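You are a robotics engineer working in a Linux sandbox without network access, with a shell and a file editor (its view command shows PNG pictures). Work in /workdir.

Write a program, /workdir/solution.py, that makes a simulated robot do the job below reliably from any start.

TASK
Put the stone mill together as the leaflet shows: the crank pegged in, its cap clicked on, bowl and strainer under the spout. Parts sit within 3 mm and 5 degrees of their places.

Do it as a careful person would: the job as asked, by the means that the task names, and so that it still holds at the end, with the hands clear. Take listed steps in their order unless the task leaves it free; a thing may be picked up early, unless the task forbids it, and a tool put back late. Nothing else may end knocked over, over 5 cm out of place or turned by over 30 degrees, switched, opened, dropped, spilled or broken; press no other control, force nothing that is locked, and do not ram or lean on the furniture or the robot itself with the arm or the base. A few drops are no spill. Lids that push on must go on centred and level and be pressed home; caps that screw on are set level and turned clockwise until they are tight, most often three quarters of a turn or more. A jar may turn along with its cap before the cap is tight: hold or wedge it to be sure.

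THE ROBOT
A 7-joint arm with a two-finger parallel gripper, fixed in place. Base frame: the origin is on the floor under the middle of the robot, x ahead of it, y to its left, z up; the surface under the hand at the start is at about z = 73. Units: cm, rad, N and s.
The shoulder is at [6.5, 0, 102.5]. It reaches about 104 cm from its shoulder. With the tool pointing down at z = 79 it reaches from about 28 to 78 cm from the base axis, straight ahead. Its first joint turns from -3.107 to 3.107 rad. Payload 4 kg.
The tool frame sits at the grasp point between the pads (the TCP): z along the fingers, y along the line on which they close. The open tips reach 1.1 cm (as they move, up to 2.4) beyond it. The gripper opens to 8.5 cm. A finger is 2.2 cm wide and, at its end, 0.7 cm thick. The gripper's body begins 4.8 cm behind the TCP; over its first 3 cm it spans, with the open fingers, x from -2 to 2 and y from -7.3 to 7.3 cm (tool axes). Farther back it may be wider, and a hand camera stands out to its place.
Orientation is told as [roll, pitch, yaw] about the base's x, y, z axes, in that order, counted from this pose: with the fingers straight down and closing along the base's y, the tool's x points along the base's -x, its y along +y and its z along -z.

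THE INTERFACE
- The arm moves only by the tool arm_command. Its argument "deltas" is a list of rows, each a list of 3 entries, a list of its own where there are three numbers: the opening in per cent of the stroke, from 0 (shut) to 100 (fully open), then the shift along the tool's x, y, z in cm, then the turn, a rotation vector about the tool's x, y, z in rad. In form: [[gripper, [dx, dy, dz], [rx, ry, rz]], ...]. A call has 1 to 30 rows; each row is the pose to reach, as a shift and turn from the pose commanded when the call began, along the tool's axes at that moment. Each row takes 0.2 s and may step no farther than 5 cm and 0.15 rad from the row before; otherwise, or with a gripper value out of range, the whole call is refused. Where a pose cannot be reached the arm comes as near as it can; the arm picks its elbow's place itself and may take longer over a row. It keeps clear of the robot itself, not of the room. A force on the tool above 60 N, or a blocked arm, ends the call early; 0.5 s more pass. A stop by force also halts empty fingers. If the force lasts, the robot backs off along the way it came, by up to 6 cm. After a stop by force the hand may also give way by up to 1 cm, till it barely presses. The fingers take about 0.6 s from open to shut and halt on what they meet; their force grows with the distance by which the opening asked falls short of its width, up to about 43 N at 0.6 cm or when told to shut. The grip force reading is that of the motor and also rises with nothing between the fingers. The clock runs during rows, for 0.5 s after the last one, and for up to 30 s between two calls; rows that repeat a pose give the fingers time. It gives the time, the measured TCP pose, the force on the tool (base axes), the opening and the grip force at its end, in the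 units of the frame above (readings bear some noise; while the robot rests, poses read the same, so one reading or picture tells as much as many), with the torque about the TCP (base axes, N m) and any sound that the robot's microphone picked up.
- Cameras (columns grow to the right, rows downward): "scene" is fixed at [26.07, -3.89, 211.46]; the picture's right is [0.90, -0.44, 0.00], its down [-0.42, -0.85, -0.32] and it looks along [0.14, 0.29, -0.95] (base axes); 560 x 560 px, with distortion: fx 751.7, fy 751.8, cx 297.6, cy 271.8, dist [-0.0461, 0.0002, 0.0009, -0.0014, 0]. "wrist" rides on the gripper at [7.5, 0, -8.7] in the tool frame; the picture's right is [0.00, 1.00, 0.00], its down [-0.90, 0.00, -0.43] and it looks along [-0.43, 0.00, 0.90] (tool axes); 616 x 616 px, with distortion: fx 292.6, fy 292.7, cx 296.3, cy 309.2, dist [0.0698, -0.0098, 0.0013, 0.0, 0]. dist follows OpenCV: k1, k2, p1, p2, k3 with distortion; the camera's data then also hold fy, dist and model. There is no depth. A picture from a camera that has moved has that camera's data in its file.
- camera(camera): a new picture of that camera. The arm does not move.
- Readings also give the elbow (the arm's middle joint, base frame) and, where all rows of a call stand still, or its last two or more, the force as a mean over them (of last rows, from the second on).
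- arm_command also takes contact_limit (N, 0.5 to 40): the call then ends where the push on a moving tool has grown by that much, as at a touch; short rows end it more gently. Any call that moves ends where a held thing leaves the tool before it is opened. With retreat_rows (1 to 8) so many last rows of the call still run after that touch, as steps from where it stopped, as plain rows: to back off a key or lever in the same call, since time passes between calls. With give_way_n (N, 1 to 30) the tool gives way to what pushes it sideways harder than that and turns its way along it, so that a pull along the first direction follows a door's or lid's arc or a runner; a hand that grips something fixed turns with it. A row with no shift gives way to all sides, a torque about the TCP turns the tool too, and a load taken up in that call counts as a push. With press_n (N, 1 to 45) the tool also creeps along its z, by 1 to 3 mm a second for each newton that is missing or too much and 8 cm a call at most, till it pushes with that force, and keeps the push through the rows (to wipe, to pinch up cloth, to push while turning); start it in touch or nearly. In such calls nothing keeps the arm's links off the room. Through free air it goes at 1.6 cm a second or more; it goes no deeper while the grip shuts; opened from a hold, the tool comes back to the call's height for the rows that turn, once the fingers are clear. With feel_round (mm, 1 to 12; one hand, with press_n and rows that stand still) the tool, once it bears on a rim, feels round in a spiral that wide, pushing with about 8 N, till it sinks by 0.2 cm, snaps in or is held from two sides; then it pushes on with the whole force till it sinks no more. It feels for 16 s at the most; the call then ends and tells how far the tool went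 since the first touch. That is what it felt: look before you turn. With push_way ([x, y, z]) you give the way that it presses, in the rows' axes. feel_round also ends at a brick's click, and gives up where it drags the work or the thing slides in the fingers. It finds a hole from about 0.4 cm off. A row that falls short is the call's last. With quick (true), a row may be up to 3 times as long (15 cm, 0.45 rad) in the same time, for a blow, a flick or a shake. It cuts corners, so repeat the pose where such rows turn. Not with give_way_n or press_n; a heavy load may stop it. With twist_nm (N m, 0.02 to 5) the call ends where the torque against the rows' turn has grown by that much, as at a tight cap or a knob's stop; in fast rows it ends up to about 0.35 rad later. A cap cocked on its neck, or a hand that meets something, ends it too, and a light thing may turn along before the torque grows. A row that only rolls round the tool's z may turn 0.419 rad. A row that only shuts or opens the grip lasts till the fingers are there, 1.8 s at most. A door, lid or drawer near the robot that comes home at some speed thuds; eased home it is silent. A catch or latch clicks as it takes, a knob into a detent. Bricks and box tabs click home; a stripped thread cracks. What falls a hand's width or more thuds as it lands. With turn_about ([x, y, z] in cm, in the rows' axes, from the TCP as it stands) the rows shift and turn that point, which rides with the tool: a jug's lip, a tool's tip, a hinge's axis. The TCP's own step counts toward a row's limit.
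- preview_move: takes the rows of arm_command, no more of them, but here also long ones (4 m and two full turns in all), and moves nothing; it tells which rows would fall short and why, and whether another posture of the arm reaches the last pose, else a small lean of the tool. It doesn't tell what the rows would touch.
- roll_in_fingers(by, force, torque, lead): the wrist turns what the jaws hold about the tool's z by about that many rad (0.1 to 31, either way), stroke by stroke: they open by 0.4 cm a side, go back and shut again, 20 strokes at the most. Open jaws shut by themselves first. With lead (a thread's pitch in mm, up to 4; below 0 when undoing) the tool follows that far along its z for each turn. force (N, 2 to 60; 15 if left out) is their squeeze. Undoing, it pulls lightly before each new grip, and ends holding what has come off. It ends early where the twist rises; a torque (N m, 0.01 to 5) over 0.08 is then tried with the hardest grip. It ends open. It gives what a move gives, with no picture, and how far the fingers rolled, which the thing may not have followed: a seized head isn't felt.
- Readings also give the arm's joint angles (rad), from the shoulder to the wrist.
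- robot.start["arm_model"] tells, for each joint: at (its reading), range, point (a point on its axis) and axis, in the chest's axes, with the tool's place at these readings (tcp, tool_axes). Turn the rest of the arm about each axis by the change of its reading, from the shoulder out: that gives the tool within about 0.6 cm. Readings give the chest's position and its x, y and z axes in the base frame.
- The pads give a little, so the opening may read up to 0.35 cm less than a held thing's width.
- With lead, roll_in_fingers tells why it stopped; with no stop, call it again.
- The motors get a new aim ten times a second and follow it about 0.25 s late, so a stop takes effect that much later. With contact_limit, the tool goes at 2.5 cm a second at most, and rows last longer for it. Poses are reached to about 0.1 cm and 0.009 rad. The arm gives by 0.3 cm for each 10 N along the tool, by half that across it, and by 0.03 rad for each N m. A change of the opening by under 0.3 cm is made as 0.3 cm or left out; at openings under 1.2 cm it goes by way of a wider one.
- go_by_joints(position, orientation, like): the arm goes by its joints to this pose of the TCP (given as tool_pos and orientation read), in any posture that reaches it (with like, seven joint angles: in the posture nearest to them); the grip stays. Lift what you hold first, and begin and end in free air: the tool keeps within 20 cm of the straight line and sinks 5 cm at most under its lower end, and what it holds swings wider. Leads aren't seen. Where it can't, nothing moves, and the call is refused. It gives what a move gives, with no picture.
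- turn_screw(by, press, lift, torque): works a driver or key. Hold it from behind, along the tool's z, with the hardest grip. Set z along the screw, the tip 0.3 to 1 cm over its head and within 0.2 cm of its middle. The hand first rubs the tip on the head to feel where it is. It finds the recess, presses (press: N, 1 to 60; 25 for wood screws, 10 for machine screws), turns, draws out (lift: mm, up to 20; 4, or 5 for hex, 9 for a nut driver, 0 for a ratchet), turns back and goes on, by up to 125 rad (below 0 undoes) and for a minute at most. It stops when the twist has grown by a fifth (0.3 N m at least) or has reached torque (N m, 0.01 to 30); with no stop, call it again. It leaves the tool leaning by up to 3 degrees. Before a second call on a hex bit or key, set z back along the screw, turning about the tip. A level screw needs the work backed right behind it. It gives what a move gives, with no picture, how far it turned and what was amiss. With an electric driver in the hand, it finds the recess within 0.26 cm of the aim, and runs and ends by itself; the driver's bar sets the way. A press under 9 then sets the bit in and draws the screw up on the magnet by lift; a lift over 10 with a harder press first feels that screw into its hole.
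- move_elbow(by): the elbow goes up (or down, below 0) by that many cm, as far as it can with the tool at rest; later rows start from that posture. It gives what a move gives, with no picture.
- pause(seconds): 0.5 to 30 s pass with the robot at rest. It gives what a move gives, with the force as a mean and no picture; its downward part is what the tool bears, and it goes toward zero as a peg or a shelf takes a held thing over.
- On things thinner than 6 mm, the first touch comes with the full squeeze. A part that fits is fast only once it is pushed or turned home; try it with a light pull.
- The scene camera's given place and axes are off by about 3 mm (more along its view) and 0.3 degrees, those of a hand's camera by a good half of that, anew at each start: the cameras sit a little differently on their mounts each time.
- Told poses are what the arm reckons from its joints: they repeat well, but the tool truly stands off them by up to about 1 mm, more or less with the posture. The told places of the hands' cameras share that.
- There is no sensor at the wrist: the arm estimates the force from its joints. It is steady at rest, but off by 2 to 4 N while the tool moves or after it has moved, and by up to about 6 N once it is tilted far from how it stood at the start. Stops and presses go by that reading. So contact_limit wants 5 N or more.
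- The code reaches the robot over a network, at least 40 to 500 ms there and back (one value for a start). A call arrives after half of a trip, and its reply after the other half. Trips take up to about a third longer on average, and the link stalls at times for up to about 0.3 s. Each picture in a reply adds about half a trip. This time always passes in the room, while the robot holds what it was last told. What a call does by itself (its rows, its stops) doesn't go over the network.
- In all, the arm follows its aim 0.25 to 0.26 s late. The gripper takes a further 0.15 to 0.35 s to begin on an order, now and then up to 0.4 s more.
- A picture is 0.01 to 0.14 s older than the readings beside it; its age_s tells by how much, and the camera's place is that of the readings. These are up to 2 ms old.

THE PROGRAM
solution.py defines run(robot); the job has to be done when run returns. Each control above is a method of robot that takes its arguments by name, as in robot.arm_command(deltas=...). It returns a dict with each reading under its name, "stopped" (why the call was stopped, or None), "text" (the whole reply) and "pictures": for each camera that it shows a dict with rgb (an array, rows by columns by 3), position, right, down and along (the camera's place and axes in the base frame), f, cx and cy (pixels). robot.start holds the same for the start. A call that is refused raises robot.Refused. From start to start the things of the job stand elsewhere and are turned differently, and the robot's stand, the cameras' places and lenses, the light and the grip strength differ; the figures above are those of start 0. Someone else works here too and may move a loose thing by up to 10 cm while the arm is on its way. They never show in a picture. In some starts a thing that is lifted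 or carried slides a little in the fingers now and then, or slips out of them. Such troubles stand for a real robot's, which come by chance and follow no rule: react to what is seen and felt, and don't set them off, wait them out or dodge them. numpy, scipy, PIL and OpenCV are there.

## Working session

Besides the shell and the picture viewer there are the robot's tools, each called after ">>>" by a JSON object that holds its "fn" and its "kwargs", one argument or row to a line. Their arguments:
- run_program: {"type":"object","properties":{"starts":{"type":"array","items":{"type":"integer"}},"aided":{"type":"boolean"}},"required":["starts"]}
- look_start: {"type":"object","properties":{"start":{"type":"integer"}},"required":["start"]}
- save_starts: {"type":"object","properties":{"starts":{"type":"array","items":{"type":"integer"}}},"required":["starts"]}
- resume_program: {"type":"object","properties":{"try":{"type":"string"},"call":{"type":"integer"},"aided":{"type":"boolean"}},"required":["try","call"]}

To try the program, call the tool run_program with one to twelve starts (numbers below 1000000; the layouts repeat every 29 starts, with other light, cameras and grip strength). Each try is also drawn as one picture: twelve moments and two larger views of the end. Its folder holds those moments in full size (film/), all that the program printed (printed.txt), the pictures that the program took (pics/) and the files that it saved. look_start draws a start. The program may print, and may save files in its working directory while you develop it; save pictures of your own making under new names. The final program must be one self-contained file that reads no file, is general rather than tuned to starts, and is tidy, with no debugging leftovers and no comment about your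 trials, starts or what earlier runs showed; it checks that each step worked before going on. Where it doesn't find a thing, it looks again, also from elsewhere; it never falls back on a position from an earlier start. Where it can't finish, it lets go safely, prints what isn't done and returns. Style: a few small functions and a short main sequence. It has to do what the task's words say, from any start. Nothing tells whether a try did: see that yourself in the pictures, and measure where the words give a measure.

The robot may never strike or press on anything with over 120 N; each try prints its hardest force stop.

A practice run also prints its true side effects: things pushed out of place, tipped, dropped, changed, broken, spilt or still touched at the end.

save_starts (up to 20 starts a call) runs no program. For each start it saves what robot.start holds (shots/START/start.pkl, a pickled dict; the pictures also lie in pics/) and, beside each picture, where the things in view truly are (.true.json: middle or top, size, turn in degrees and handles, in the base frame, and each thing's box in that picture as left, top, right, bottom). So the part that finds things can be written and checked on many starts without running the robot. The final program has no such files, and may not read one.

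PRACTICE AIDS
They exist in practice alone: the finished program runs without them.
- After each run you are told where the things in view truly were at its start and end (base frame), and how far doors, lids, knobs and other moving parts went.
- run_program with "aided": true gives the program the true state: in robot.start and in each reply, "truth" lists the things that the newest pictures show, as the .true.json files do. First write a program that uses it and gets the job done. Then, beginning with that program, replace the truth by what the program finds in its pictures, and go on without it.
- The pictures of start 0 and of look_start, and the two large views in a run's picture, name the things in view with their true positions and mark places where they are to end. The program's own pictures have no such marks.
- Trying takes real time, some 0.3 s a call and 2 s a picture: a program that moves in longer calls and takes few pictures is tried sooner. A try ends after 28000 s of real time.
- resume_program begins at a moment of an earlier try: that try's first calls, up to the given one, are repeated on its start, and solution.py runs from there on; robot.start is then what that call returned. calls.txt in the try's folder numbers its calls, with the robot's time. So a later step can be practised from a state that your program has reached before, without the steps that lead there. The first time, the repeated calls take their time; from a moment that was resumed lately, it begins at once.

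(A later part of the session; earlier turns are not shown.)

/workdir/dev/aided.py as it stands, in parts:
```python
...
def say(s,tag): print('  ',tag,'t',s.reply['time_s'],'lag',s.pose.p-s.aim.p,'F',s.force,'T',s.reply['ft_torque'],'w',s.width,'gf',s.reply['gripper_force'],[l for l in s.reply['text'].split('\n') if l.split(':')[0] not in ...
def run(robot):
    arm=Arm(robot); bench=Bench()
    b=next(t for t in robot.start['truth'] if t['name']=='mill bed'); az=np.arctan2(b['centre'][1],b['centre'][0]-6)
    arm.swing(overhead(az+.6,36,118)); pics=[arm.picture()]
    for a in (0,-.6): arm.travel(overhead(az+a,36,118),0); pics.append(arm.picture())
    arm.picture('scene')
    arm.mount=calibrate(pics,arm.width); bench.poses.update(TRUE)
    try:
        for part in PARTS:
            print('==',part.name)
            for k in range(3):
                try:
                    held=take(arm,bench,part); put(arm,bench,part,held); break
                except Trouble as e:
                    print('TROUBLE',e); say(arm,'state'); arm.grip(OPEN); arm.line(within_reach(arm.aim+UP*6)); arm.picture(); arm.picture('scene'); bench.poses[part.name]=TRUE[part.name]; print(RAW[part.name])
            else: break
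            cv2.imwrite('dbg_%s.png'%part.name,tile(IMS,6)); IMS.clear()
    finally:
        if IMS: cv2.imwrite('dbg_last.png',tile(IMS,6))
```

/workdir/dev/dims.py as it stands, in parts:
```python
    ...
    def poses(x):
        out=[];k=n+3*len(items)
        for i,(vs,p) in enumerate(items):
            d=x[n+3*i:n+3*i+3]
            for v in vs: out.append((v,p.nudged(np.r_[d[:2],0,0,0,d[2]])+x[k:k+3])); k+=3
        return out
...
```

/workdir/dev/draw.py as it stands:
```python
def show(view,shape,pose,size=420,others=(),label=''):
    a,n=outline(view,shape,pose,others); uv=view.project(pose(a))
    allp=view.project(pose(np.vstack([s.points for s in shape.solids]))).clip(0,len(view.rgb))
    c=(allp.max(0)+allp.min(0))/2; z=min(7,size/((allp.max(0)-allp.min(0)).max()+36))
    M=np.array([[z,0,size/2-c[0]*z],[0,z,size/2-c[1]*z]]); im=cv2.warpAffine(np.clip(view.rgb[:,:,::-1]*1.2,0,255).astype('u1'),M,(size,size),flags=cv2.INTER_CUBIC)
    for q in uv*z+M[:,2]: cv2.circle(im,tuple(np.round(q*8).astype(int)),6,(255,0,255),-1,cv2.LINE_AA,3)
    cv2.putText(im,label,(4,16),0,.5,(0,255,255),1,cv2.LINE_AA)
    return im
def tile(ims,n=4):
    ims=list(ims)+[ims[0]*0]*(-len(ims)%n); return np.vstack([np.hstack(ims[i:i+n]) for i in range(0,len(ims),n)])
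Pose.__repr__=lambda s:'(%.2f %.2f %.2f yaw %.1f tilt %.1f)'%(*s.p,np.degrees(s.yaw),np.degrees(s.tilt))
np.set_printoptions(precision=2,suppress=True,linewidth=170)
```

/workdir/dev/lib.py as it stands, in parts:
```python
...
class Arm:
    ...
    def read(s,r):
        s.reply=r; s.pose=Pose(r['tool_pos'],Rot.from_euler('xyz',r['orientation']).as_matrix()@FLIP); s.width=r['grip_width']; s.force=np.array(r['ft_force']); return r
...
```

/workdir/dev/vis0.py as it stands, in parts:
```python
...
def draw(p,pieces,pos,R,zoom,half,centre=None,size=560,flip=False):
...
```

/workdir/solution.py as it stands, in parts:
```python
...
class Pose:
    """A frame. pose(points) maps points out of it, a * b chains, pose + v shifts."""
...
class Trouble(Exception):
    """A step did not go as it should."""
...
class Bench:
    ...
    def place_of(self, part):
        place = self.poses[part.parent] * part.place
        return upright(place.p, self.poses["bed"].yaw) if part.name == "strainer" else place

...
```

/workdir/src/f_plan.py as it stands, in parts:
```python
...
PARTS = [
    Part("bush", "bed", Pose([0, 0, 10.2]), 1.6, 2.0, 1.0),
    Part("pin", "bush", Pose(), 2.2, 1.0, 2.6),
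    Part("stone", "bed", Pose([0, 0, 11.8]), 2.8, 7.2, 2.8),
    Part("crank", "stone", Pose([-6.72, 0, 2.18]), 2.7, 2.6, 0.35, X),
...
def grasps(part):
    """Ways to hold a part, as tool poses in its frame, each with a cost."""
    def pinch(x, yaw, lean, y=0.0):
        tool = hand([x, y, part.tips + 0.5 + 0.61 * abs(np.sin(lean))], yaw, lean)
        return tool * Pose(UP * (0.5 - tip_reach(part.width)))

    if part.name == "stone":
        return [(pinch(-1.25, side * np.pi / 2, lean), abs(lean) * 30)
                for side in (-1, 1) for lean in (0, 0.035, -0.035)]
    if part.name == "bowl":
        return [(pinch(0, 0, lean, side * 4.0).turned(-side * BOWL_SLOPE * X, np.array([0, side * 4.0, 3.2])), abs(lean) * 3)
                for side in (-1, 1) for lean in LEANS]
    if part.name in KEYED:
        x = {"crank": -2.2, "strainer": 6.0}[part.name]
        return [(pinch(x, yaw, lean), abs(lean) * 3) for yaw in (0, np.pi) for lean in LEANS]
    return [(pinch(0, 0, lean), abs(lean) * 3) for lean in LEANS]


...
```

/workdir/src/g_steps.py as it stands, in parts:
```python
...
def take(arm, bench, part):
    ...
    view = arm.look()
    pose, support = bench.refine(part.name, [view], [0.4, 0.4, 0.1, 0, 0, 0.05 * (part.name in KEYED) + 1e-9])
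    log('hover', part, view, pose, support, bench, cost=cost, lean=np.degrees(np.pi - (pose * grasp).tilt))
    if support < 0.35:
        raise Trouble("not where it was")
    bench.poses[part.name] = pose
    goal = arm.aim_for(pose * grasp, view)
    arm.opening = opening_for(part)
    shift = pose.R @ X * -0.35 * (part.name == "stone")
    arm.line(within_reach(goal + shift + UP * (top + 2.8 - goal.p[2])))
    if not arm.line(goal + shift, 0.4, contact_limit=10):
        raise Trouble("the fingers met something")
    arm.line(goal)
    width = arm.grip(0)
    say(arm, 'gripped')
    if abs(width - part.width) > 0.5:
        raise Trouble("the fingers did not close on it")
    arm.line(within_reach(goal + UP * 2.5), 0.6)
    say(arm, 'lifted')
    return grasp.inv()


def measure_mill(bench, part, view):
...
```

```bash
cd /workdir && cut -c1-250 runs/007_start16/printed.txt; diff dev/lib.py runs/007_start16/solution.py | tail -32 | cut -c1-220; python3 -c "
import cv2,numpy as np
a=[cv2.imread('runs/009_start14/pics/%s_wrist.png'%n) for n in ('011','020','033')]
import glob; print(sorted(glob.glob('runs/009_start14/pics/*wrist.png'))[8:16])
cv2.imwrite('pics/a.png',np.hstack([cv2.imread(f) for f in sorted(glob.glob('runs/009_start14/pics/*wrist.png'))[9:15:1]][::2]))"
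```

```text
{'name': 'upper millstone', 'centre': [28.2, 55.0, 75.7], 'size': [10.0, 10.0, 5.4], 'yaw': 36.0, 'tilt': 0, 'foot_top_z': [73.0, 78.4]}
Pose([28.2 55.  73. ] yaw 36.0 tilt 0.0)
Pose([28.236 55.087 73.   ] yaw 36.9 tilt 0.0) 0.6313253012048192
Pose([27.963 54.902 73.   ] yaw 35.3 tilt 0.0) 0.6912114014251781
Pose([28.304 54.741 73.   ] yaw 35.9 tilt 0.0) 0.6674698795180722
stone Pose([28.27  54.914 73.   ] yaw 35.9 tilt 0.0)
above t 20.4 p [26.78 53.89 79.99] lag [-0.024  0.038 -0.01 ] F [-2.6 -0.6  1. ] T [0.26, -0.29, 0.01] w 8.52 gf 0.1 []
in t 24.8 p [26.76 53.87 76.96] lag [-0.044  0.018  0.06 ] F [-3.5 -2.4  3.7] T [0.52, -0.26, 0.03] w 8.52 gf 0.0 []
-2.5400000000000063
shut t 28.2 p [27.3  54.16 77.15] lag [0.212 0.103 0.25 ] F [-0.6 -2.5  4. ] T [0.89, -0.57, -0.19] w 7.16 gf 27.3 ['mean force: [-1.36, -1.81, 3.0]']
{'name': 'upper millstone', 'centre': [28.4, 55.0, 75.7], 'size': [10.0, 10.0, 5.4], 'yaw': 35.0, 'tilt': 0, 'foot_top_z': [73.0, 78.4]}
lift t 31.3 p [27.1  54.02 81.85] lag [ 0.012 -0.037 -0.05 ] F [-0.8 -0.5 -9.4] T [0.02, 0.03, -0.09] w 7.16 gf 27.8 []
{'name': 'upper millstone', 'centre': [28.2, 54.9, 80.4], 'size': [10.0, 10.0, 5.4], 'yaw': 35.0, 'tilt': 1, 'foot_top_z': [77.6, 83.2]}
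pause t 35.3 p [27.1  54.02 81.84] lag [ 0.012 -0.037 -0.06 ] F [-0.9 -0.5 -9.3] T [0.03, 0.03, -0.09] w 7.16 gf 27.7 ['mean force: [-0.83, -0.47, -9.36]']
{'name': 'upper millstone', 'centre': [28.2, 54.9, 80.4], 'size': [10.0, 10.0, 5.4], 'yaw': 35.0, 'tilt': 1, 'foot_top_z': [77.6, 83.2]}
146a147,168
> def run(robot):
>     A=Arm(robot); ims=[]
>     st=upright([28.2,55,73],np.radians(36)); yaw=st.yaw+np.pi/2
>     A.jump(hand([26,50,98],yaw)); print(thing(A.look(),'upper millstone'))
>     A.move(hand(st([0,0,11]),yaw)); st=true_pose(A.look(),'upper millstone'); print(st)
>     res=[]
>     for y in (yaw-np.pi,yaw-np.pi/2,yaw):
>         A.move(hand(st([0,0,11]),y)); v=A.look()
>         p,q=fit([v],SH['stone'],st,[.5,.5,0,0,0,.1]); res.append(p.p); print(p,q); ims.append(show(v,SH['stone'],p))
>     c=(res[0]+res[2])/2; st=Pose(c,p.R); print('stone',st)
>     w=A.width
>     g=hand(st([2.8-.35-w/2,0,5.4+1.1]),st.yaw+np.pi/2)
>     A.move(g+UP*.5); A.say('above'); v=A.look()
>     A.move(g+UP*-2.6,step=.2,contact_limit=10); A.say('in'); v=A.look()
>     print(A.pose.p[2]-g.p[2])
>     cv2.imwrite('fit.png',tile(ims,3))
>     here=A.aim; rows=[]
>     A.move(here+st.R[:,0]*.35)
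>     A.grip(0); A.say('shut'); v=A.look(); print(thing(v,'upper millstone'))
>     A.move(A.aim+UP*5,step=.5); A.say('lift'); v=A.look(); print(thing(v,'upper millstone'))
>     A.read(robot.pause(seconds=3)); A.say('pause'); v=A.look('scene'); print(thing(v,'upper millstone'))
>     pickle.dump(A.log,open('log.pkl','wb'))
['runs/009_start14/pics/033_wrist.png', 'runs/009_start14/pics/041_wrist.png', 'runs/009_start14/pics/047_wrist.png', 'runs/009_start14/pics/052_wrist.png', 'runs/009_start14/pics/055_wrist.png', 'runs/009_start14/pics/064_wrist.png', 'runs/009_start14/pics/068_wrist.png', 'runs/009_start14/pics/074_wrist.png']
```

View /workdir/pics/a.png

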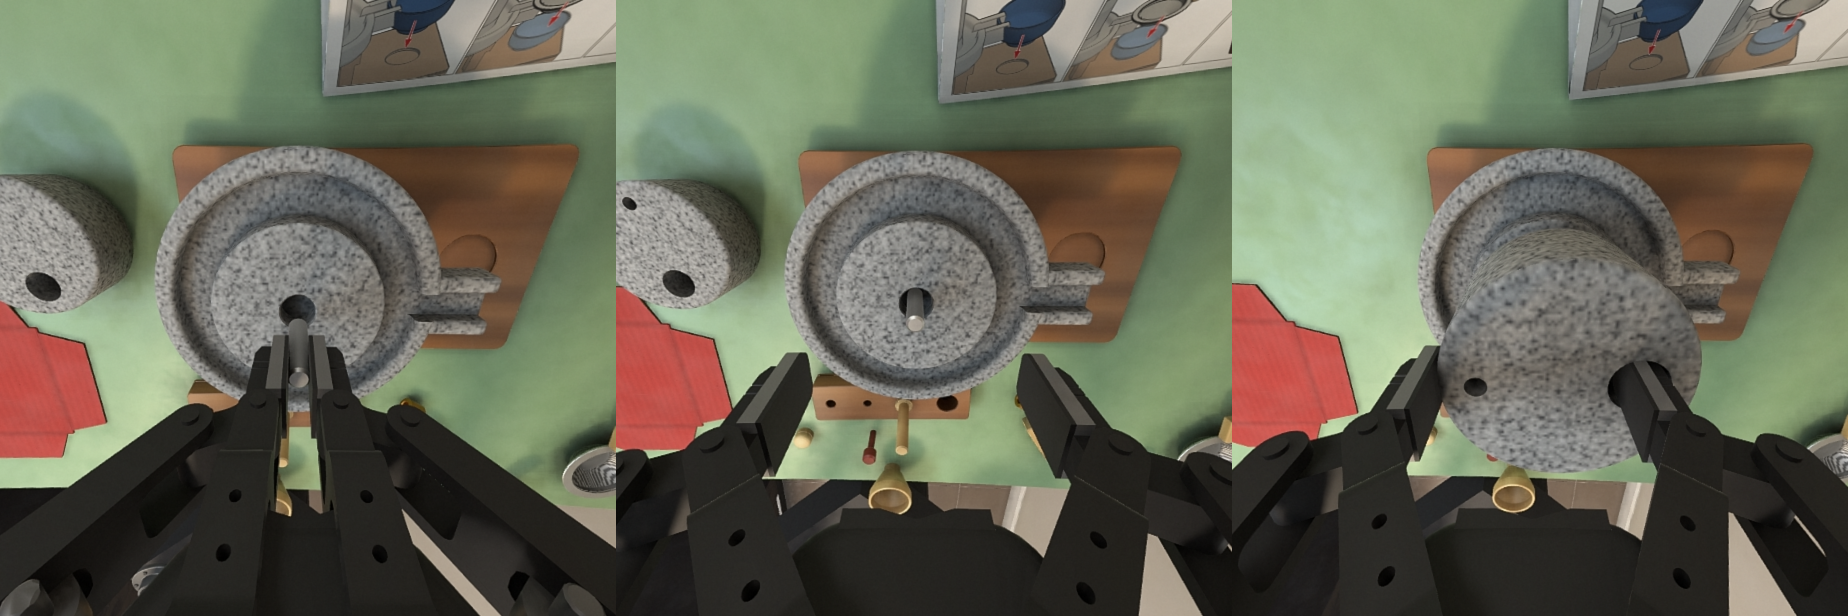

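```bash
cd /workdir && python3 - <<'E'
import re
def sub(f,a,b):
    s=open(f).read(); assert a in s,(f,a); open(f,'w').write(s.replace(a,b))
sub('src/f_plan.py','pinch(-1.25,','pinch(-1.37,')
sub('src/f_plan.py','Pose([0, 0, 10.2]), 1.6, 2.0, 1.0)','Pose([0, 0, 10.4]), 1.4, 2.0, 1.5)')
sub('src/f_plan.py','2.8, 7.2, 2.8)','3.0, 7.2, 3.2)')
sub('src/g_steps.py','X * -0.35','X * -0.52')
sub('src/g_steps.py',"""    say(arm, 'lifted')
""","""    say(arm, 'lifted')
    if arm.reply["stopped"]:
        raise Trouble("it slipped")
""")
sub('dev/aided.py',"for k in range(3):","for k in range(2):")
sub('dev/aided.py',"            else: break\n","            else:\n                if part.name in ('stone','crank','spindle'): break\n                if part.name=='bush': bench.poses['bush']=bench.place_of(part)\n")
sub('dev/aided.py',"    try:\n        for part","    try:\n        for part")
sub('dev/aided.py',"    finally:\n","    finally:\n        print('.\\n'*1500)\n")
E
cat > dev/build.sh <<'E'
#!/bin/bash
cd /workdir; cat src/*.py dev/draw.py dev/${1:-aided}.py > solution.py; python3 -m py_compile solution.py
E
cat > dev/pr.sh <<'E'
#!/bin/bash
sed 's/np.float64//g' $1/printed.txt | grep -v '^\.$' | grep -E "${2:-.}" | cut -c1-${3:-200}
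E
chmod +x dev/*.sh; sed -i "s/print('.\\\\n'\*1500)/print(' '*3000)/" dev/aided.py; dev/build.sh; tail -5 solution.py
```

```text
                if part.name=='bush': bench.poses['bush']=bench.place_of(part)
            cv2.imwrite('dbg_%s.png'%part.name,tile(IMS,6)); IMS.clear()
    finally:
        print(' '*3000)
        if IMS: cv2.imwrite('dbg_last.png',tile(IMS,6))
```

>>> {"fn": "run_program", "kwargs": {
  "starts": [16,13,8],
  "aided": true
}}

```text
start 16: the program crashed; ended at 319 s after 182 calls; force stops 2, the hardest at 70 N; side effects: none; picture: runs/010_start16/film.png
truly, at the start (base frame, cm): mill bed middle [45.4, 36.8, 78.9], turned -35.0 degrees; bronze bush middle [35.1, 18.9, 74.1], turned -44.0 degrees; pivot pin middle [12.3, 44.6, 75.6], turned -48.0 degrees; upper millstone middle [28.2, 55.0, 75.7], turned 36.0 degrees; crank arm middle [28.3, 27.7, 74.0], turned -158.0 degrees; locking peg middle [27.2, 66.1, 75.1], turned 35.0 degrees; crank spindle middle [17.9, 38.4, 77.7], turned -48.0 degrees; crank grip middle [29.4, 18.4, 75.5], turned -88.0 degrees; bean hopper middle [16.8, 46.8, 75.3], turned 43.0 degrees; soy milk bowl middle [57.9, 9.3, 75.1], turned -30.0 degrees; strainer middle [48.4, 0.3, 74.4], turned -48.0 degrees; spindle cap middle [41.9, 18.1, 73.7], turned -55.0 degrees; peg block middle [17.0, 39.4, 74.2], turned -48.0 degrees; red cake box lid flap middle [9.9, 54.2, 73.1], turned to 0.0 degrees (shut 90.0, open 0.0)
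truly, at the end (base frame, cm): mill bed middle [45.4, 36.8, 78.9], turned -35.0 degrees; upper millstone middle [41.0, 39.8, 87.5], turned -36.0 degrees; crank arm middle [35.6, 43.9, 87.9], turned -38.0 degrees; locking peg middle [38.1, 41.9, 89.4], turned 24.0 degrees; crank grip middle [33.2, 45.8, 91.8], turned -66.0 degrees; bean hopper middle [43.2, 38.3, 91.3], turned 22.0 degrees; soy milk bowl middle [57.9, 9.3, 75.1], turned -30.0 degrees; strainer middle [48.4, 0.3, 74.4], turned -48.0 degrees
truly, parts that move: red cake box lid flap turns from 90 (shut) to 0 (open) degrees: 0 at the start, 0 to 0 on the way, 0 at the end; red cake box right lid wing turns from 90 (shut) to 0 (open) degrees: 0 at the start, 0 to 0 on the way, 0 at the end; red cake box left lid wing turns from 90 (shut) to 0 (open) degrees: 0 at the start, 0 to 0 on the way, 0 at the end; red cake box lid turns from 90 (shut) to 0 (open) degrees: 0 at the start, 0 to 0 on the way, 0 at the end; red cake box left back ear turns from 90 (shut) to 0 (open) degrees: 0 at the start, 0 to 0 on the way, 0 at the end; red cake box back wall turns from 90 (shut) to 0 (open) degrees: -0 at the start, -0 to -0 on the way, -0 at the end
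                                                                                                                                                                                                                                                                                                                                                                                                                                                                                                                                                                                                                                                                                                                                                                                                                                                                                                                                                                                                                                                                                                                                                                                                                                                                                                                                                                                                                                                                                                                                                                                                                                                                                                                                                                                                                                                                                                                                                   
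Traceback (most recent call last):
  File "solution.py", line 719, in run
    cv2.imwrite('dbg_%s.png'%part.name,tile(IMS,6)); IMS.clear()
                                       ~~~~^^^^^^^
  File "solution.py", line 681, in tile
    ims=list(ims)+[ims[0]*0]*(-len(ims)%n); return np.vstack([np.hstack(ims[i:i+n]) for i in range(0,len(ims),n)])
                   ~~~^^^
IndexError: list index out of range

start 13: the program ran to its end; ended at 351 s after 211 calls; force stops 1, the hardest at 60 N; side effects: none; picture: runs/010_start13/film.png
truly, at the start (base frame, cm): mill bed middle [55.2, 29.9, 78.9], turned -49.0 degrees; bronze bush middle [38.1, 21.0, 74.1], turned -6.0 degrees; pivot pin middle [21.1, 33.5, 75.6], turned -43.0 degrees; upper millstone middle [43.6, 52.9, 75.7], turned -102.0 degrees; crank arm middle [41.8, 16.7, 74.0], turned -145.0 degrees; locking peg middle [28.4, 43.8, 75.1], turned -101.0 degrees; crank spindle middle [27.2, 27.8, 77.7], turned -43.0 degrees; crank grip middle [14.0, 30.9, 75.5], turned -155.0 degrees; bean hopper middle [30.2, 18.3, 75.3], turned 73.0 degrees; soy milk bowl middle [71.3, 2.5, 75.1], turned -41.0 degrees; strainer middle [52.0, 1.2, 74.4], turned 66.0 degrees; spindle cap middle [30.2, 35.2, 73.7], turned 73.0 degrees
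truly, at the end (base frame, cm): mill bed middle [55.2, 29.9, 78.9], turned -49.0 degrees; upper millstone middle [51.7, 33.9, 87.5], turned -50.0 degrees; crank arm middle [47.4, 39.1, 87.9], turned -52.0 degrees; locking peg middle [49.3, 36.6, 89.4], turned -124.0 degrees; crank grip middle [45.3, 41.6, 91.8], turned 174.0 degrees; bean hopper middle [53.4, 31.9, 91.3], turned 70.0 degrees; soy milk bowl middle [61.3, 23.1, 76.6], turned -19.0 degrees; strainer middle [62.2, 22.0, 78.2], turned -49.0 degrees; spindle cap middle [45.3, 41.6, 95.2], turned 69.0 degrees; mill leaflet middle [76.8, 42.1, 86.3], turned -37.0 degrees; peg block middle [26.1, 28.7, 74.2], turned -43.0 degrees
truly, parts that move: red cake box lid flap turns from 90 (shut) to 0 (open) degrees: 0 at the start, 0 to 0 on the way, 0 at the end; red cake box right lid wing turns from 90 (shut) to 0 (open) degrees: 0 at the start, 0 to 0 on the way, 0 at the end; red cake box lid turns from 90 (shut) to 0 (open) degrees: 0 at the start, 0 to 0 on the way, 0 at the end; red cake box left lid wing turns from 90 (shut) to 0 (open) degrees: 0 at the start, 0 to 0 on the way, 0 at the end

start 8: the program ran to its end; ended at 118 s after 60 calls; force stops 0; side effects: none; picture: runs/010_start8/film.png
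truly, at the start (base frame, cm): mill bed middle [50.3, 8.0, 78.9], turned -90.0 degrees; bronze bush middle [33.6, -0.8, 74.1], turned -6.0 degrees; pivot pin middle [33.9, 33.4, 75.6], turned -81.0 degrees; upper millstone middle [47.5, 30.6, 75.7], turned 72.0 degrees; crank arm middle [30.3, -12.4, 74.0], turned 169.0 degrees; locking peg middle [59.3, 32.2, 75.1], turned 64.0 degrees; crank spindle middle [35.2, 25.1, 77.7], turned -81.0 degrees; crank grip middle [51.7, -12.2, 75.5], turned -7.0 degrees; bean hopper middle [31.5, 10.1, 75.3], turned 21.0 degrees; soy milk bowl middle [65.4, -19.6, 75.1], turned -17.0 degrees; strainer middle [33.3, -24.9, 74.4], turned -83.0 degrees; spindle cap middle [49.2, -16.6, 73.7], turned 67.0 degrees
truly, at the end (base frame, cm): mill bed middle [50.3, 8.0, 78.9], turned -90.0 degrees; bronze bush middle [50.3, 13.5, 84.5], turned 14.0 degrees; pivot pin middle [50.4, 13.5, 85.6], turned -120.0 degrees; upper millstone middle [47.5, 30.7, 75.7], turned 70.0 degrees; crank arm middle [30.3, -12.4, 74.0], turned 169.0 degrees; locking peg middle [59.3, 32.2, 75.1], turned 64.0 degrees; crank spindle middle [35.2, 25.1, 77.7], turned -81.0 degrees; crank grip middle [51.7, -12.2, 75.5], turned -7.0 degrees; bean hopper middle [31.5, 10.1, 75.3], turned 21.0 degrees; soy milk bowl middle [65.4, -19.6, 75.1], turned -17.0 degrees; strainer middle [33.3, -24.9, 74.4], turned -83.0 degrees; spindle cap middle [49.2, -16.6, 73.7], turned 67.0 degrees; peg block middle [35.0, 26.5, 74.2], turned -81.0 degrees; red cake box lid flap middle [40.3, 41.3, 73.1], turned to 0.0 degrees (shut 90.0, open 0.0); red cake box left lid wing middle [49.4, 50.6, 73.1], turned to 0.0 degrees (shut 90.0, open 0.0); red cake box lid middle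 [40.3, 50.9, 73.1], turned to 0.0 degrees (shut 90.0, open 0.0)
truly, parts that move: red cake box lid flap turns from 90 (shut) to 0 (open) degrees: 0 at the start, 0 to 0 on the way, 0 at the end; red cake box right lid wing turns from 90 (shut) to 0 (open) degrees: 0 at the start, 0 to 0 on the way, 0 at the end; red cake box left lid wing turns from 90 (shut) to 0 (open) degrees: 0 at the start, 0 to 0 on the way, 0 at the end; red cake box lid turns from 90 (shut) to 0 (open) degrees: 0 at the start, 0 to 0 on the way, 0 at the end
```

```bash
cd /workdir && cat > dev/pr.sh <<'E'
#!/bin/bash
sed -E 's/np.float64//g; s/ +$//; s/([0-9]\.[0-9]{2})[0-9]+/\1/g; s/true \([^)]*\)//; s/T \[[^]]*\]//; s/gf [0-9.]+//; s/.mean force[^]]*\].//' $1/printed.txt | grep -E "${2:-.}" | cut -c1-${3:-170}
E
dev/pr.sh runs/010_start13 | grep -v 'mill bed\|^in \|lifted'; echo; dev/pr.sh runs/010_start8 | sed -n '/== stone/,$p'; dev/pr.sh runs/010_start16 'inserted|pressed|TROUBLE|seated|=='
```

```text
== bush
hover bush (38.11 21.12 72.97 yaw -6.0 tilt 0.0) sup 0.82  tilt 0 err [ 0.01  0.12 -0.03] {'cost': (0.38), 'lean': (8.53e-07)}
   gripped t 23.1 lag [-0.02  0.02  0.04] F [-0.1  1.9  1.6]  w 2.0  []
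held bush (51.66 34.03 85.90 yaw 41.0 tilt 0.0) sup 0.78  tilt 0 err [ 0.06  0.03 -0.  ] {'held': (-0.03 0.01 3.82 yaw 0.0 tilt 180.0)}
   correction [ 0.03 -0.02 -0.1 ]
   inserted False left -0.01 t 34.2 lag [0. 0. 0.] F [0.3 0.4 1.4]  w 2.0  ["stopped in row 15: the force on the tool changed by as much as was asked; the commanded pose 
seated bush (51.61 34.02 83.33 yaw 41.3 tilt 0.2) sup 0.76  tilt 0 err [ 0.01  0.02 -0.07] {'off': array([-0.09,  0.01, -0.07])}
== pin
hover pin (21.11 33.51 73.40 yaw 62.0 tilt 0.0) sup 0.93  tilt 0 err [0.01 0.01 0.  ] {'cost': (0.77), 'lean': (0.0)}
   gripped t 49.1 lag [-0.    0.03  0.04] F [-1.4  2.   1.2]  w 1.0  []
held pin (51.72 34.02 86.69 yaw 41.3 tilt 0.0) sup 0.84  tilt 0 err [ 0.02  0.02 -0.01] {'held': (-0.02 -0.02 5.00 yaw -0.0 tilt 180.0)}
  mill bush bush (51.64 34.05 83.38 yaw 41.3 tilt 0.2) sup 0.83  tilt 0 err [ 0.04  0.05 -0.02]
   correction [-0.11  0.02 -0.1 ]
   inserted True left 0.00 t 61.9 lag [0.04 0.07 0.42] F [-2.2 -1.3  7.3]  w 1.0  []
seated pin (51.68 34.13 83.27 yaw 41.2 tilt 0.2) sup 1.00  tilt 0 err [ 0.08  0.03 -0.13] {'off': array([ 0.04,  0.09, -0.11])}
== stone
hover stone (43.64 52.97 73.01 yaw -101.9 tilt 0.0) sup 0.99  tilt 0 err [0.04 0.07 0.01] {'cost': (0.13), 'lean': (0.0)}
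   gripped t 79.0 lag [0.07 0.02 0.41] F [0.3 0.2 0.9]  w 7.16  []
held stone (51.65 34.10 88.44 yaw -48.7 tilt 0.0) sup 0.88  tilt 1 err [-0.05 -0.    0.14] {'held': (-0.05 1.37 5.05 yaw 89.8 tilt 180.0)}
   correction [-0.06 -0.01  0.3 ]
held stone (51.73 34.08 88.72 yaw -48.7 tilt 0.0) sup 0.88  tilt 1 err [ 0.03 -0.02  0.12] {'held': (-0.05 1.36 5.06 yaw 89.8 tilt 180.0)}
   correction [-0.05 -0.    0.05]
   inserted False left 0.04 t 94.9 lag [0. 0. 0.] F [ 0.6  1.3 -7.3]  w 7.16  ["stopped in row 26: the force on the tool changed by as much as was asked; the commanded po
seated stone (51.66 33.95 84.82 yaw -49.2 tilt 0.1) sup 0.86  tilt 0 err [ 0.06 -0.05  0.02] {'off': array([-0.02, -0.11,  0.05])}
== crank
hover crank (41.83 16.70 73.02 yaw -144.5 tilt 0.0) sup 0.89  tilt 0 err [ 0.03 -0.    0.02] {'cost': (0.90), 'lean': (9.99)}
   gripped t 109.8 lag [ 0.05 -0.03  0.08] F [ 0.   1.7 -0.1]  w 2.6  []
held crank (44.80 41.92 86.87 yaw -48.9 tilt 0.0) sup 0.64  tilt 0 err [ 0.1   0.02 -0.03] {'held': (-2.32 -0.03 2.40 yaw -179.8 tilt 170.9)}
  mill stone stone (51.73 34.02 84.86 yaw -48.8 tilt 0.2) sup 0.00  tilt 0 err [0.13 0.02 0.06]
   correction [ 0.04 -0.04  0.1 ]
   inserted True left -0.05 t 125.0 lag [-0.2   0.15 -0.  ] F [-3.2  3.2 -1. ]  w 2.6  []
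seated crank (47.43 39.03 87.05 yaw -48.8 tilt 0.2) sup 0.89  tilt 1 err [0.13 0.03 0.15] {'off': array([ 0.13, -0.05,  0.04])}
== peg
hover peg (28.49 43.78 73.01 yaw 64.0 tilt 0.0) sup 1.00  tilt 0 err [ 0.09 -0.02  0.01] {'cost': (1.13), 'lean': (0.0)}
   gripped t 141.4 lag [ 0.01 -0.06 -0.09] F [-0.6  0.4  0.4]  w 1.6  []
held peg (49.41 36.76 91.30 yaw 41.2 tilt 0.0) sup 1.00  tilt 0 err [ 0.01 -0.04 -0.  ] {'held': (0.02 -0.03 5.61 yaw -0.0 tilt 180.0)}
  mill stone stone (51.71 33.91 84.86 yaw -49.0 tilt 0.2) sup 0.91  tilt 0 err [0.01 0.01 0.06]
   correction [ 0.01 -0.13 -0.03]
   inserted True left 0.09 t 155.1 lag [-0.01  0.02  0.43] F [-1.1 -0.7  6.9]  w 1.6  []
seated peg (49.34 36.56 87.26 yaw 41.0 tilt 0.2) sup 1.00  tilt 0 err [ 0.04 -0.04 -0.04] {'off': array([-0.03, -0.04,  0.1 ])}
== spindle
hover spindle (27.20 27.71 73.59 yaw 47.0 tilt 0.0) sup 0.96  tilt 0 err [-0.    0.01 -0.01] {'cost': (0.00), 'lean': (0.0)}
   gripped t 170.8 lag [ 0.03 -0.09  0.01] F [-0.5  0.4  0.7]  w 1.2  []
held spindle (45.36 41.25 89.91 yaw 41.0 tilt 0.0) sup 0.90  tilt 0 err [ 0.06 -0.05  0.01] {'held': (-0.01 -0.01 6.80 yaw -0.0 tilt 180.0)}
  mill stone stone (51.74 33.89 84.86 yaw -49.2 tilt 0.2) sup 0.90  tilt 0 err [ 0.04 -0.01  0.06]
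  mill crank crank (47.34 39.04 87.02 yaw -49.6 tilt 0.3) sup 0.97  tilt 1 err [0.04 0.04 0.22]
   correction [0.03 0.04 0.  ]
   inserted True left -0.10 t 183.0 lag [-0.01  0.07  0.22] F [-1.3  0.2  3.5]  w 1.2  []
seated spindle (45.37 41.38 86.97 yaw 40.4 tilt 0.8) sup 0.96  tilt 1 err [ 0.07 -0.02 -0.03] {'off': array([-0.03,  0.05, -0.13])}
== grip
hover grip (14.00 30.95 73.02 yaw 70.0 tilt 0.0) sup 0.88  tilt 0 err [0.   0.05 0.02] {'cost': (0.21), 'lean': (1.20e-06)}
   gripped t 198.9 lag [ 0.   -0.12  0.01] F [0.  1.1 0.5]  w 2.52  []
held grip (45.43 41.44 96.29 yaw 40.6 tilt 0.5) sup 1.00  tilt 1 err [0.03 0.04 0.09] {'held': (0.07 0.01 4.64 yaw -0.0 tilt 180.0)}
  mill stone stone (51.74 33.89 84.81 yaw -49.3 tilt 0.2) sup 0.88  tilt 0 err [ 0.04 -0.01  0.01]
  mill crank crank (47.35 39.09 86.98 yaw -50.3 tilt 0.4) sup 1.00  tilt 1 err [ 0.05 -0.01  0.18]
  mill spindle spindle (45.42 41.40 87.06 yaw 39.7 tilt 0.8) sup 0.96  tilt 1 err [ 0.12 -0.    0.06]
   correction [-0.1   0.04 -0.12]
   inserted True left -0.01 t 218.1 lag [-0.08  0.08  0.34] F [0.3 0.1 4.9]  w 2.52  []
seated grip (45.35 41.46 89.34 yaw 39.7 tilt 1.2) sup 0.92  tilt 1 err [ 0.05 -0.04  0.04] {'off': array([-0.04,  0.04,  0.03])}
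== cap
hover cap (30.21 35.13 72.98 yaw 58.0 tilt 0.0) sup 1.00  tilt 0 err [ 0.01 -0.07 -0.02] {'cost': (0.20), 'lean': (8.53e-07)}
   gripped t 232.8 lag [ 0.02 -0.06 -0.03] F [0.5 0.9 0.4]  w 2.16  []
held cap (45.34 41.49 96.15 yaw 55.2 tilt 0.8) sup 0.84  tilt 1 err [ 0.04 -0.01  0.05] {'held': (0.01 -0.00 2.70 yaw -0.0 tilt 180.0)}
  mill stone stone (51.75 33.85 84.83 yaw -49.3 tilt 0.2) sup 0.86  tilt 0 err [ 0.05 -0.05  0.03]
  mill crank crank (47.36 39.08 87.00 yaw -50.8 tilt 0.4) sup 1.00  tilt 1 err [ 0.06 -0.02  0.2 ]
  mill spindle spindle (45.45 41.40 87.08 yaw 39.2 tilt 0.9) sup 0.00  tilt 1 err [ 0.05 -0.1   0.08]
   correction [ 0.01 -0.02  0.03]
   inserted True left 0.09 t 243.2 lag [-0.05  0.1   0.42] F [0.3 1.4 5.9]  w 2.16  []
   pressed left -1.33 t 246.9 lag [0. 0. 0.] F [-4.5  7.7 22.3]  w 2.16  [, 'heard: snap']
seated cap (45.36 41.56 94.38 yaw 54.2 tilt 0.9) sup 0.97  tilt 1 err [ 0.06 -0.04 -0.02] {'off': array([0.  , 0.09, 0.  ])}
== hopper
hover hopper (30.22 18.30 72.97 yaw 43.0 tilt 0.0) sup 0.98  tilt 0 err [ 0.02  0.   -0.03] {'cost': (0.00), 'lean': (8.53e-07)}
   gripped t 262.5 lag [-0.1  -1.09 -1.06] F [0.3 0.9 0. ]  w 5.36  []
held hopper (53.85 30.86 90.17 yaw 40.1 tilt 1.1) sup 0.96  tilt 1 err [-0.05 -0.04 -0.03] {'held': (0.12 0.01 4.74 yaw 0.0 tilt 180.0)}
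  mill stone stone (51.70 33.88 84.84 yaw -49.8 tilt 0.2) sup 0.82  tilt 0 err [-0.   -0.02  0.04]
   correction [-0.45  0.86  1.09]
held hopper (53.42 31.83 90.73 yaw 40.0 tilt 0.0) sup 0.91  tilt 0 err [ 0.02  0.03 -0.07] {'held': (0.13 0.02 4.73 yaw 0.0 tilt 180.0)}
  mill stone stone (51.70 33.91 84.80 yaw -50.0 tilt 0.2) sup 0.81  tilt 0 err [0.   0.01 0.  ]
   correction [-0.01  0.01  0.48]
held hopper (53.46 31.83 91.28 yaw 40.0 tilt 0.0) sup 0.91  tilt 0 err [ 0.06 -0.07 -0.02] {'held': (0.12 0.02 4.73 yaw 0.0 tilt 180.0)}
  mill stone stone (51.70 33.88 84.82 yaw -50.1 tilt 0.2) sup 0.76  tilt 0 err [ 0.   -0.02  0.02]
   correction [ 0.01 -0.03 -0.05]
   inserted True left -0.09 t 277.3 lag [ 0.24 -0.92 -1.37] F [-0.7  0.1  5.7]  w 5.36  []
seated hopper (53.40 31.87 88.98 yaw 39.9 tilt 0.2) sup 1.00  tilt 0 err [ 0.   -0.03 -0.02] {'off': array([-0.03,  0.04, -0.05])}
== bowl
TROUBLE the arm was stopped on its way: stopped in row 18: the force on the tool passed its limit at 60 N (the readings are from after the stop); the commanded pose is no
   state t 286.3 lag [0. 0. 0.] F [0.9 0.7 0.3]  w 8.52  ['the forearm leant on something, up to 14 N', 'stops so far: 1, the hardest at 60 N', 'stopped in row 18: the fo
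{'name': 'soy milk bowl', 'centre': [71.3, 2.5, 75.1], 'size': [8.8, 8.8, 4.2], 'yaw': -41.0, 'tilt': 0, 'foot_top_z': [73.0, 77.2]}
hover bowl (71.39 2.57 72.90 yaw -11.0 tilt 0.0) sup 0.99  tilt 0 err [ 0.09  0.07 -0.1 ] {'cost': (0.00), 'lean': (9.16)}
   gripped t 298.3 lag [ 0.08 -0.05  0.1 ] F [0.4 0.6 1.8]  w 0.56  [, 'stops so far: 1, the hardest at 60 N']
held bowl (63.10 20.98 76.14 yaw 11.4 tilt 0.0) sup 0.92  tilt 2 err [-0.    0.08  0.04] {'held': (-0.04 -3.37 5.54 yaw -0.0 tilt 170.6)}
   correction [-0.14  0.27 -0.09]
held bowl (62.96 21.15 76.08 yaw 11.4 tilt 0.0) sup 0.92  tilt 2 err [-0.04  0.05  0.08] {'held': (-0.05 -3.36 5.53 yaw -0.0 tilt 170.5)}
   correction [0.01 0.08 0.02]
   inserted True left -0.19 t 311.0 lag [ 0.04 -0.12  0.17] F [-0.4  0.5  2.5]  w 0.56  ['stops so far: 1, the hardest at 60 N']
seated bowl (61.40 23.07 74.44 yaw 11.3 tilt 0.1) sup 0.99  tilt 0 err [ 0.1   0.07 -0.06] {'off': array([ 0.07, -0.03, -0.14])}
== strainer
hover strainer (51.47 -0.16 73.03 yaw 66.2 tilt 0.0) sup 0.94  tilt 0 err [0.08 0.01 0.03] {'cost': (0.45), 'lean': (0.0)}
   gripped t 328.4 lag [ 0.05 -0.12  0.08] F [-0.7  1.   1.2]  w 1.6  [, 'stops so far: 1, the hardest at 60 N']
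held strainer (63.00 21.22 79.44 yaw -48.6 tilt 0.2) sup 0.98  tilt 0 err [ 0.08 -0.01  0.14] {'held': (-6.05 -0.00 3.99 yaw 0.0 tilt 179.5)}
  mill bowl bowl (61.29 23.14 74.73 yaw 11.2 tilt 0.2) sup 0.00  tilt 0 err [-0.01  0.14  0.23]
   correction [-0.1   0.09  0.03]
   inserted True left -0.03 t 345.3 lag [ 0.09 -0.12  0.36] F [ 0.6 -0.9  4.8]  w 1.6  ['stops so far: 1, the hardest at 60 N']
seated strainer (61.36 23.15 76.81 yaw -48.7 tilt 0.0) sup 0.95  tilt 0 err [0.14 0.02 0.01] {'off': array([ 0.07,  0.01, -0.07])}

== stone
hover stone (47.48 30.52 73.05 yaw 71.5 tilt 0.0) sup 0.95  tilt 0 err [-0.02 -0.08  0.05] {'cost': (1.08), 'lean': (0.0)}
   gripped t 97.4 lag [0.1  0.16 0.35] F [1.2 0.4 5.5]  w 7.15  []
   lifted t 100.0 lag [0. 0. 0.] F [-0.2 -1.6  4.7]  w 2.99  ['stopped in row 6: the held thing left the tool; the commanded pose is now the measured one']
TROUBLE it slipped
   state t 100.0 lag [0. 0. 0.] F [-0.2 -1.6  4.7]  w 2.99  ['stopped in row 6: the held thing left the tool; the commanded pose is now the measured one']
{'name': 'upper millstone', 'centre': [47.5, 30.6, 75.7], 'size': [10.0, 10.0, 5.4], 'yaw': 70.0, 'tilt': 0, 'foot_top_z': [73.0, 78.4]}
hover stone (47.49 30.57 73.04 yaw 70.1 tilt 0.0) sup 0.96  tilt 0 err [-0.01 -0.03  0.04] {'cost': (0.96), 'lean': (8.53e-07)}
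TROUBLE the fingers met something
   state t 112.8 lag [0. 0. 0.] F [ 1.2  0.2 -2.2]  w 8.53  ["stopped in row 9: the force on the tool changed by as much as was asked; the commanded pose now lies on the 
{'name': 'upper millstone', 'centre': [47.5, 30.7, 75.7], 'size': [10.0, 10.0, 5.4], 'yaw': 70.0, 'tilt': 0, 'foot_top_z': [73.0, 78.4]}
== bush
   inserted True left 0.05 t 34.5 lag [0.01 0.01 0.39] F [-1.  -2.4  7.2]  w 2.0  []
seated bush (40.96 39.80 83.18 yaw 55.1 tilt 0.1) sup 0.83  tilt 0 err [-0.04 -0.1  -0.22] {'off': array([ 0.  , -0.07, -0.1 ])}
== pin
   inserted True left 0.12 t 64.7 lag [ 0.01 -0.    0.42] F [-3.  -1.4  9. ]  w 1.0  []
seated pin (40.99 39.86 83.28 yaw 55.1 tilt 0.1) sup 0.74  tilt 0 err [ 0.09 -0.04 -0.12] {'off': array([ 0.01,  0.01, -0.02])}
== stone
   inserted False left 0.05 t 98.2 lag [0. 0. 0.] F [-0.5 -0.2 -8.3]  w 7.16  ["stopped in row 26: the force on the tool changed by as much as was asked; the commanded po
seated stone (40.98 39.81 84.74 yaw -35.3 tilt 0.2) sup 0.87  tilt 0 err [ 0.08 -0.09 -0.06] {'off': array([ 0.05, -0.09,  0.05])}
== crank
   inserted True left -0.15 t 137.9 lag [-0.08  0.08  0.06] F [-4.1  1.8 -0.2]  w 2.6  []
seated crank (35.63 43.73 86.91 yaw -35.1 tilt 0.2) sup 0.81  tilt 1 err [ 0.03 -0.07  0.01] {'off': array([ 0.12, -0.05, -0.05])}
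== peg
   inserted False left 0.16 t 169.5 lag [0. 0. 0.] F [-1.4 -0.9  2.2]  w 1.56  ["stopped in row 26: the force on the tool changed by as much as was asked; the commanded p
seated peg (38.12 41.76 87.16 yaw 54.8 tilt 0.1) sup 1.00  tilt 0 err [ 0.02 -0.14 -0.14] {'off': array([-0.06, -0.06,  0.09])}
== spindle
   inserted True left -0.06 t 198.2 lag [0.02 0.03 0.29] F [-0.8 -0.5  6.8]  w 1.2  []
seated spindle (33.15 45.51 86.98 yaw 54.0 tilt 0.3) sup 0.84  tilt 1 err [ 0.05 -0.09 -0.02] {'off': array([-0.05,  0.05, -0.04])}
== grip
   inserted True left 0.02 t 236.6 lag [0.04 0.07 0.29] F [-1.8 -1.5  5.9]  w 2.6  []
seated grip (33.17 45.60 89.23 yaw 53.4 tilt 0.9) sup 0.89  tilt 1 err [ 0.07 -0.1  -0.07] {'off': array([-0.02,  0.06, -0.  ])}
== cap
   inserted True left 0.07 t 265.8 lag [-0.01  0.03  0.35] F [-2.1 -0.3  7.9]  w 2.16  []
   pressed left -1.22 t 269.8 lag [0. 0. 0.] F [-7.2  4.1 23.9]  w 2.16  [, 'heard: snap']
seated cap (33.14 45.73 94.32 yaw 53.0 tilt 0.5) sup 0.95  tilt 1 err [ 0.04 -0.07 -0.08] {'off': array([-0.06,  0.15,  0.02])}
== hopper
   inserted True left -0.09 t 302.1 lag [ 0.35 -0.69 -1.3 ] F [-0.2 -0.2  3.1]  w 5.36  []
seated hopper (43.26 38.19 88.90 yaw 38.6 tilt 0.1) sup 1.00  tilt 0 err [ 0.06 -0.11 -0.1 ] {'off': array([ 0.04,  0.04, -0.06])}
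== bowl
TROUBLE the arm was stopped on its way: stopped in row 14: the force on the tool passed its limit at 60 N (the readings are from after the stop); the commanded pose is no
TROUBLE the arm was stopped on its way: stopped in row 5: the force on the tool passed its limit at 70 N (the readings are from after the stop); the commanded pose is now
```

View /workdir/runs/010_start16/film.png

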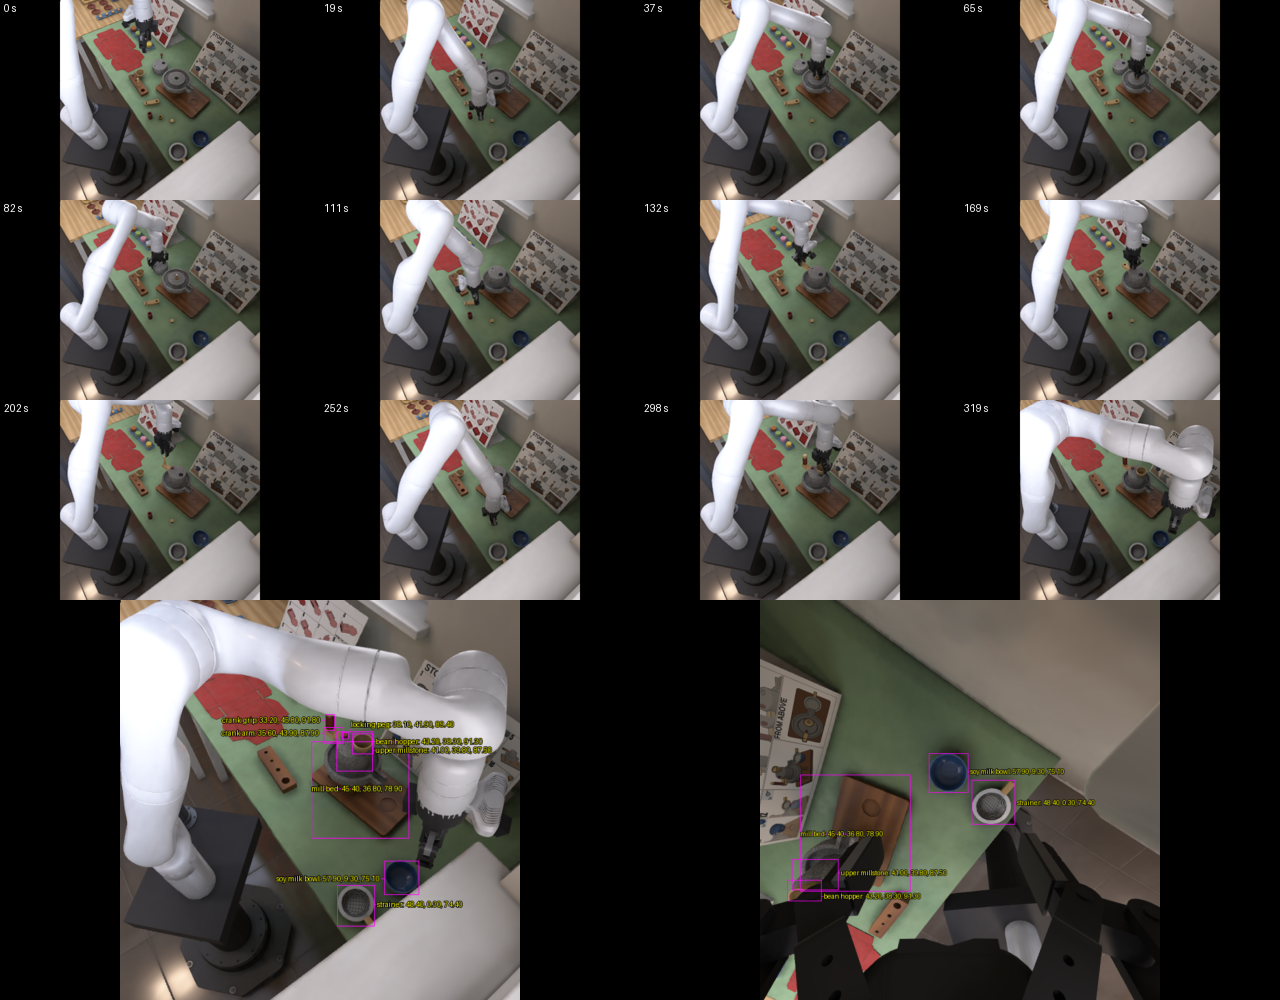

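```bash
cd /workdir && grep -a "state t\|TROUBLE" runs/010_start16/printed.txt runs/010_start13/printed.txt | cut -c1-600; sed -n '158,185p' runs/010_start16/calls.txt | tr '\n' ';'
```

```text
runs/010_start16/printed.txt:TROUBLE the arm was stopped on its way: stopped in row 14: the force on the tool passed its limit at 60 N (the readings are from after the stop); the commanded pose is now the measured one
runs/010_start16/printed.txt:   state t 310.7 lag [0. 0. 0.] F [-1.4  3.   1. ] T [-0.1, -0.15, -0.15] w 8.52 gf 0.1 ['stops so far: 1, the hardest at 60 N', 'stopped in row 14: the force on the tool passed its limit at 60 N (the readings are from after the stop); the commanded pose is now the measured one']
runs/010_start16/printed.txt:TROUBLE the arm was stopped on its way: stopped in row 5: the force on the tool passed its limit at 70 N (the readings are from after the stop); the commanded pose is now the measured one
runs/010_start16/printed.txt:   state t 315.7 lag [0. 0. 0.] F [ 0.7 -0.4  0.6] T [-0.04, 0.12, -0.13] w 8.52 gf 0.1 ['stops so far: 2, the hardest at 70 N', 'stopped in row 5: the force on the tool passed its limit at 70 N (the readings are from after the stop); the commanded pose is now the measured one']
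runs/010_start13/printed.txt:TROUBLE the arm was stopped on its way: stopped in row 18: the force on the tool passed its limit at 60 N (the readings are from after the stop); the commanded pose is now the measured one
runs/010_start13/printed.txt:   state t 286.3 lag [0. 0. 0.] F [0.9 0.7 0.3] T [-0.11, 0.16, -0.12] w 8.52 gf 0.0 ['the forearm leant on something, up to 14 N', 'stops so far: 1, the hardest at 60 N', 'stopped in row 18: the force on the tool passed its limit at 60 N (the readings are from after the stop); the commanded pose is now the measured one']
158 287.9 s arm_command;159 292.6 s arm_command;160 292.7 s camera;161 294.2 s arm_command;162 294.4 s camera;163 295.9 s arm_command;164 296.1 s camera;165 297.5 s arm_command;166 298.6 s arm_command;167 302.1 s arm_command;168 302.2 s camera;169 303.8 s arm_command;170 305.3 s arm_command;171 306.8 s arm_command;172 306.9 s camera;173 310.7 s arm_command;174 311.8 s arm_command;175 313.4 s arm_command;176 313.6 s camera;177 313.9 s camera;178 315.7 s arm_command;179 316.8 s arm_command;180 318.5 s arm_command;181 318.6 s camera;182 318.9 s camera;
```

```bash
cd /workdir && ls runs/010_start16/film runs/010_start16/pics | tail -12; python3 -c "
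import cv2,numpy as np,glob
w=sorted(glob.glob('runs/010_start16/pics/*wrist.png')); s=sorted(glob.glob('runs/010_start16/pics/*scene.png')); f=sorted(glob.glob('runs/010_start16/film/*'))
print(w[-2:],s[-2:],f[-3:])
im=[cv2.resize(cv2.imread(x),(616,616)) for x in (w[-2],w[-1],s[-1],w[3],w[2],f[-1])]
cv2.imwrite('pics/a.png',np.vstack([np.hstack(im[:3]),np.hstack(im[3:])]))"; cat runs/010_start16/pics/$(ls runs/010_start16/pics | grep wrist.json | tail -1)
```

```text
202_wrist.json
202_wrist.png
206_wrist.json
206_wrist.png
211_wrist.json
211_wrist.png
212_scene.json
212_scene.png
216_wrist.json
216_wrist.png
217_scene.json
217_scene.png
['runs/010_start16/pics/211_wrist.png', 'runs/010_start16/pics/216_wrist.png'] ['runs/010_start16/pics/212_scene.png', 'runs/010_start16/pics/217_scene.png'] ['runs/010_start16/film/09_252s.png', 'runs/010_start16/film/10_298s.png', 'runs/010_start16/film/11_319s.png']
{"position": [64.42, 2.22, 119.26], "right": [-0.2321, -0.967, -0.1044], "down": [-0.9266, 0.1872, 0.3262], "along": [-0.2958, 0.1725, -0.9395], "f": 292.6, "cx": 296.3, "cy": 309.2, "fy": 292.7, "dist": [0.0698, -0.0098, 0.0013, 0.0, 0], "model": "radial", "age_s": 0.019}
```

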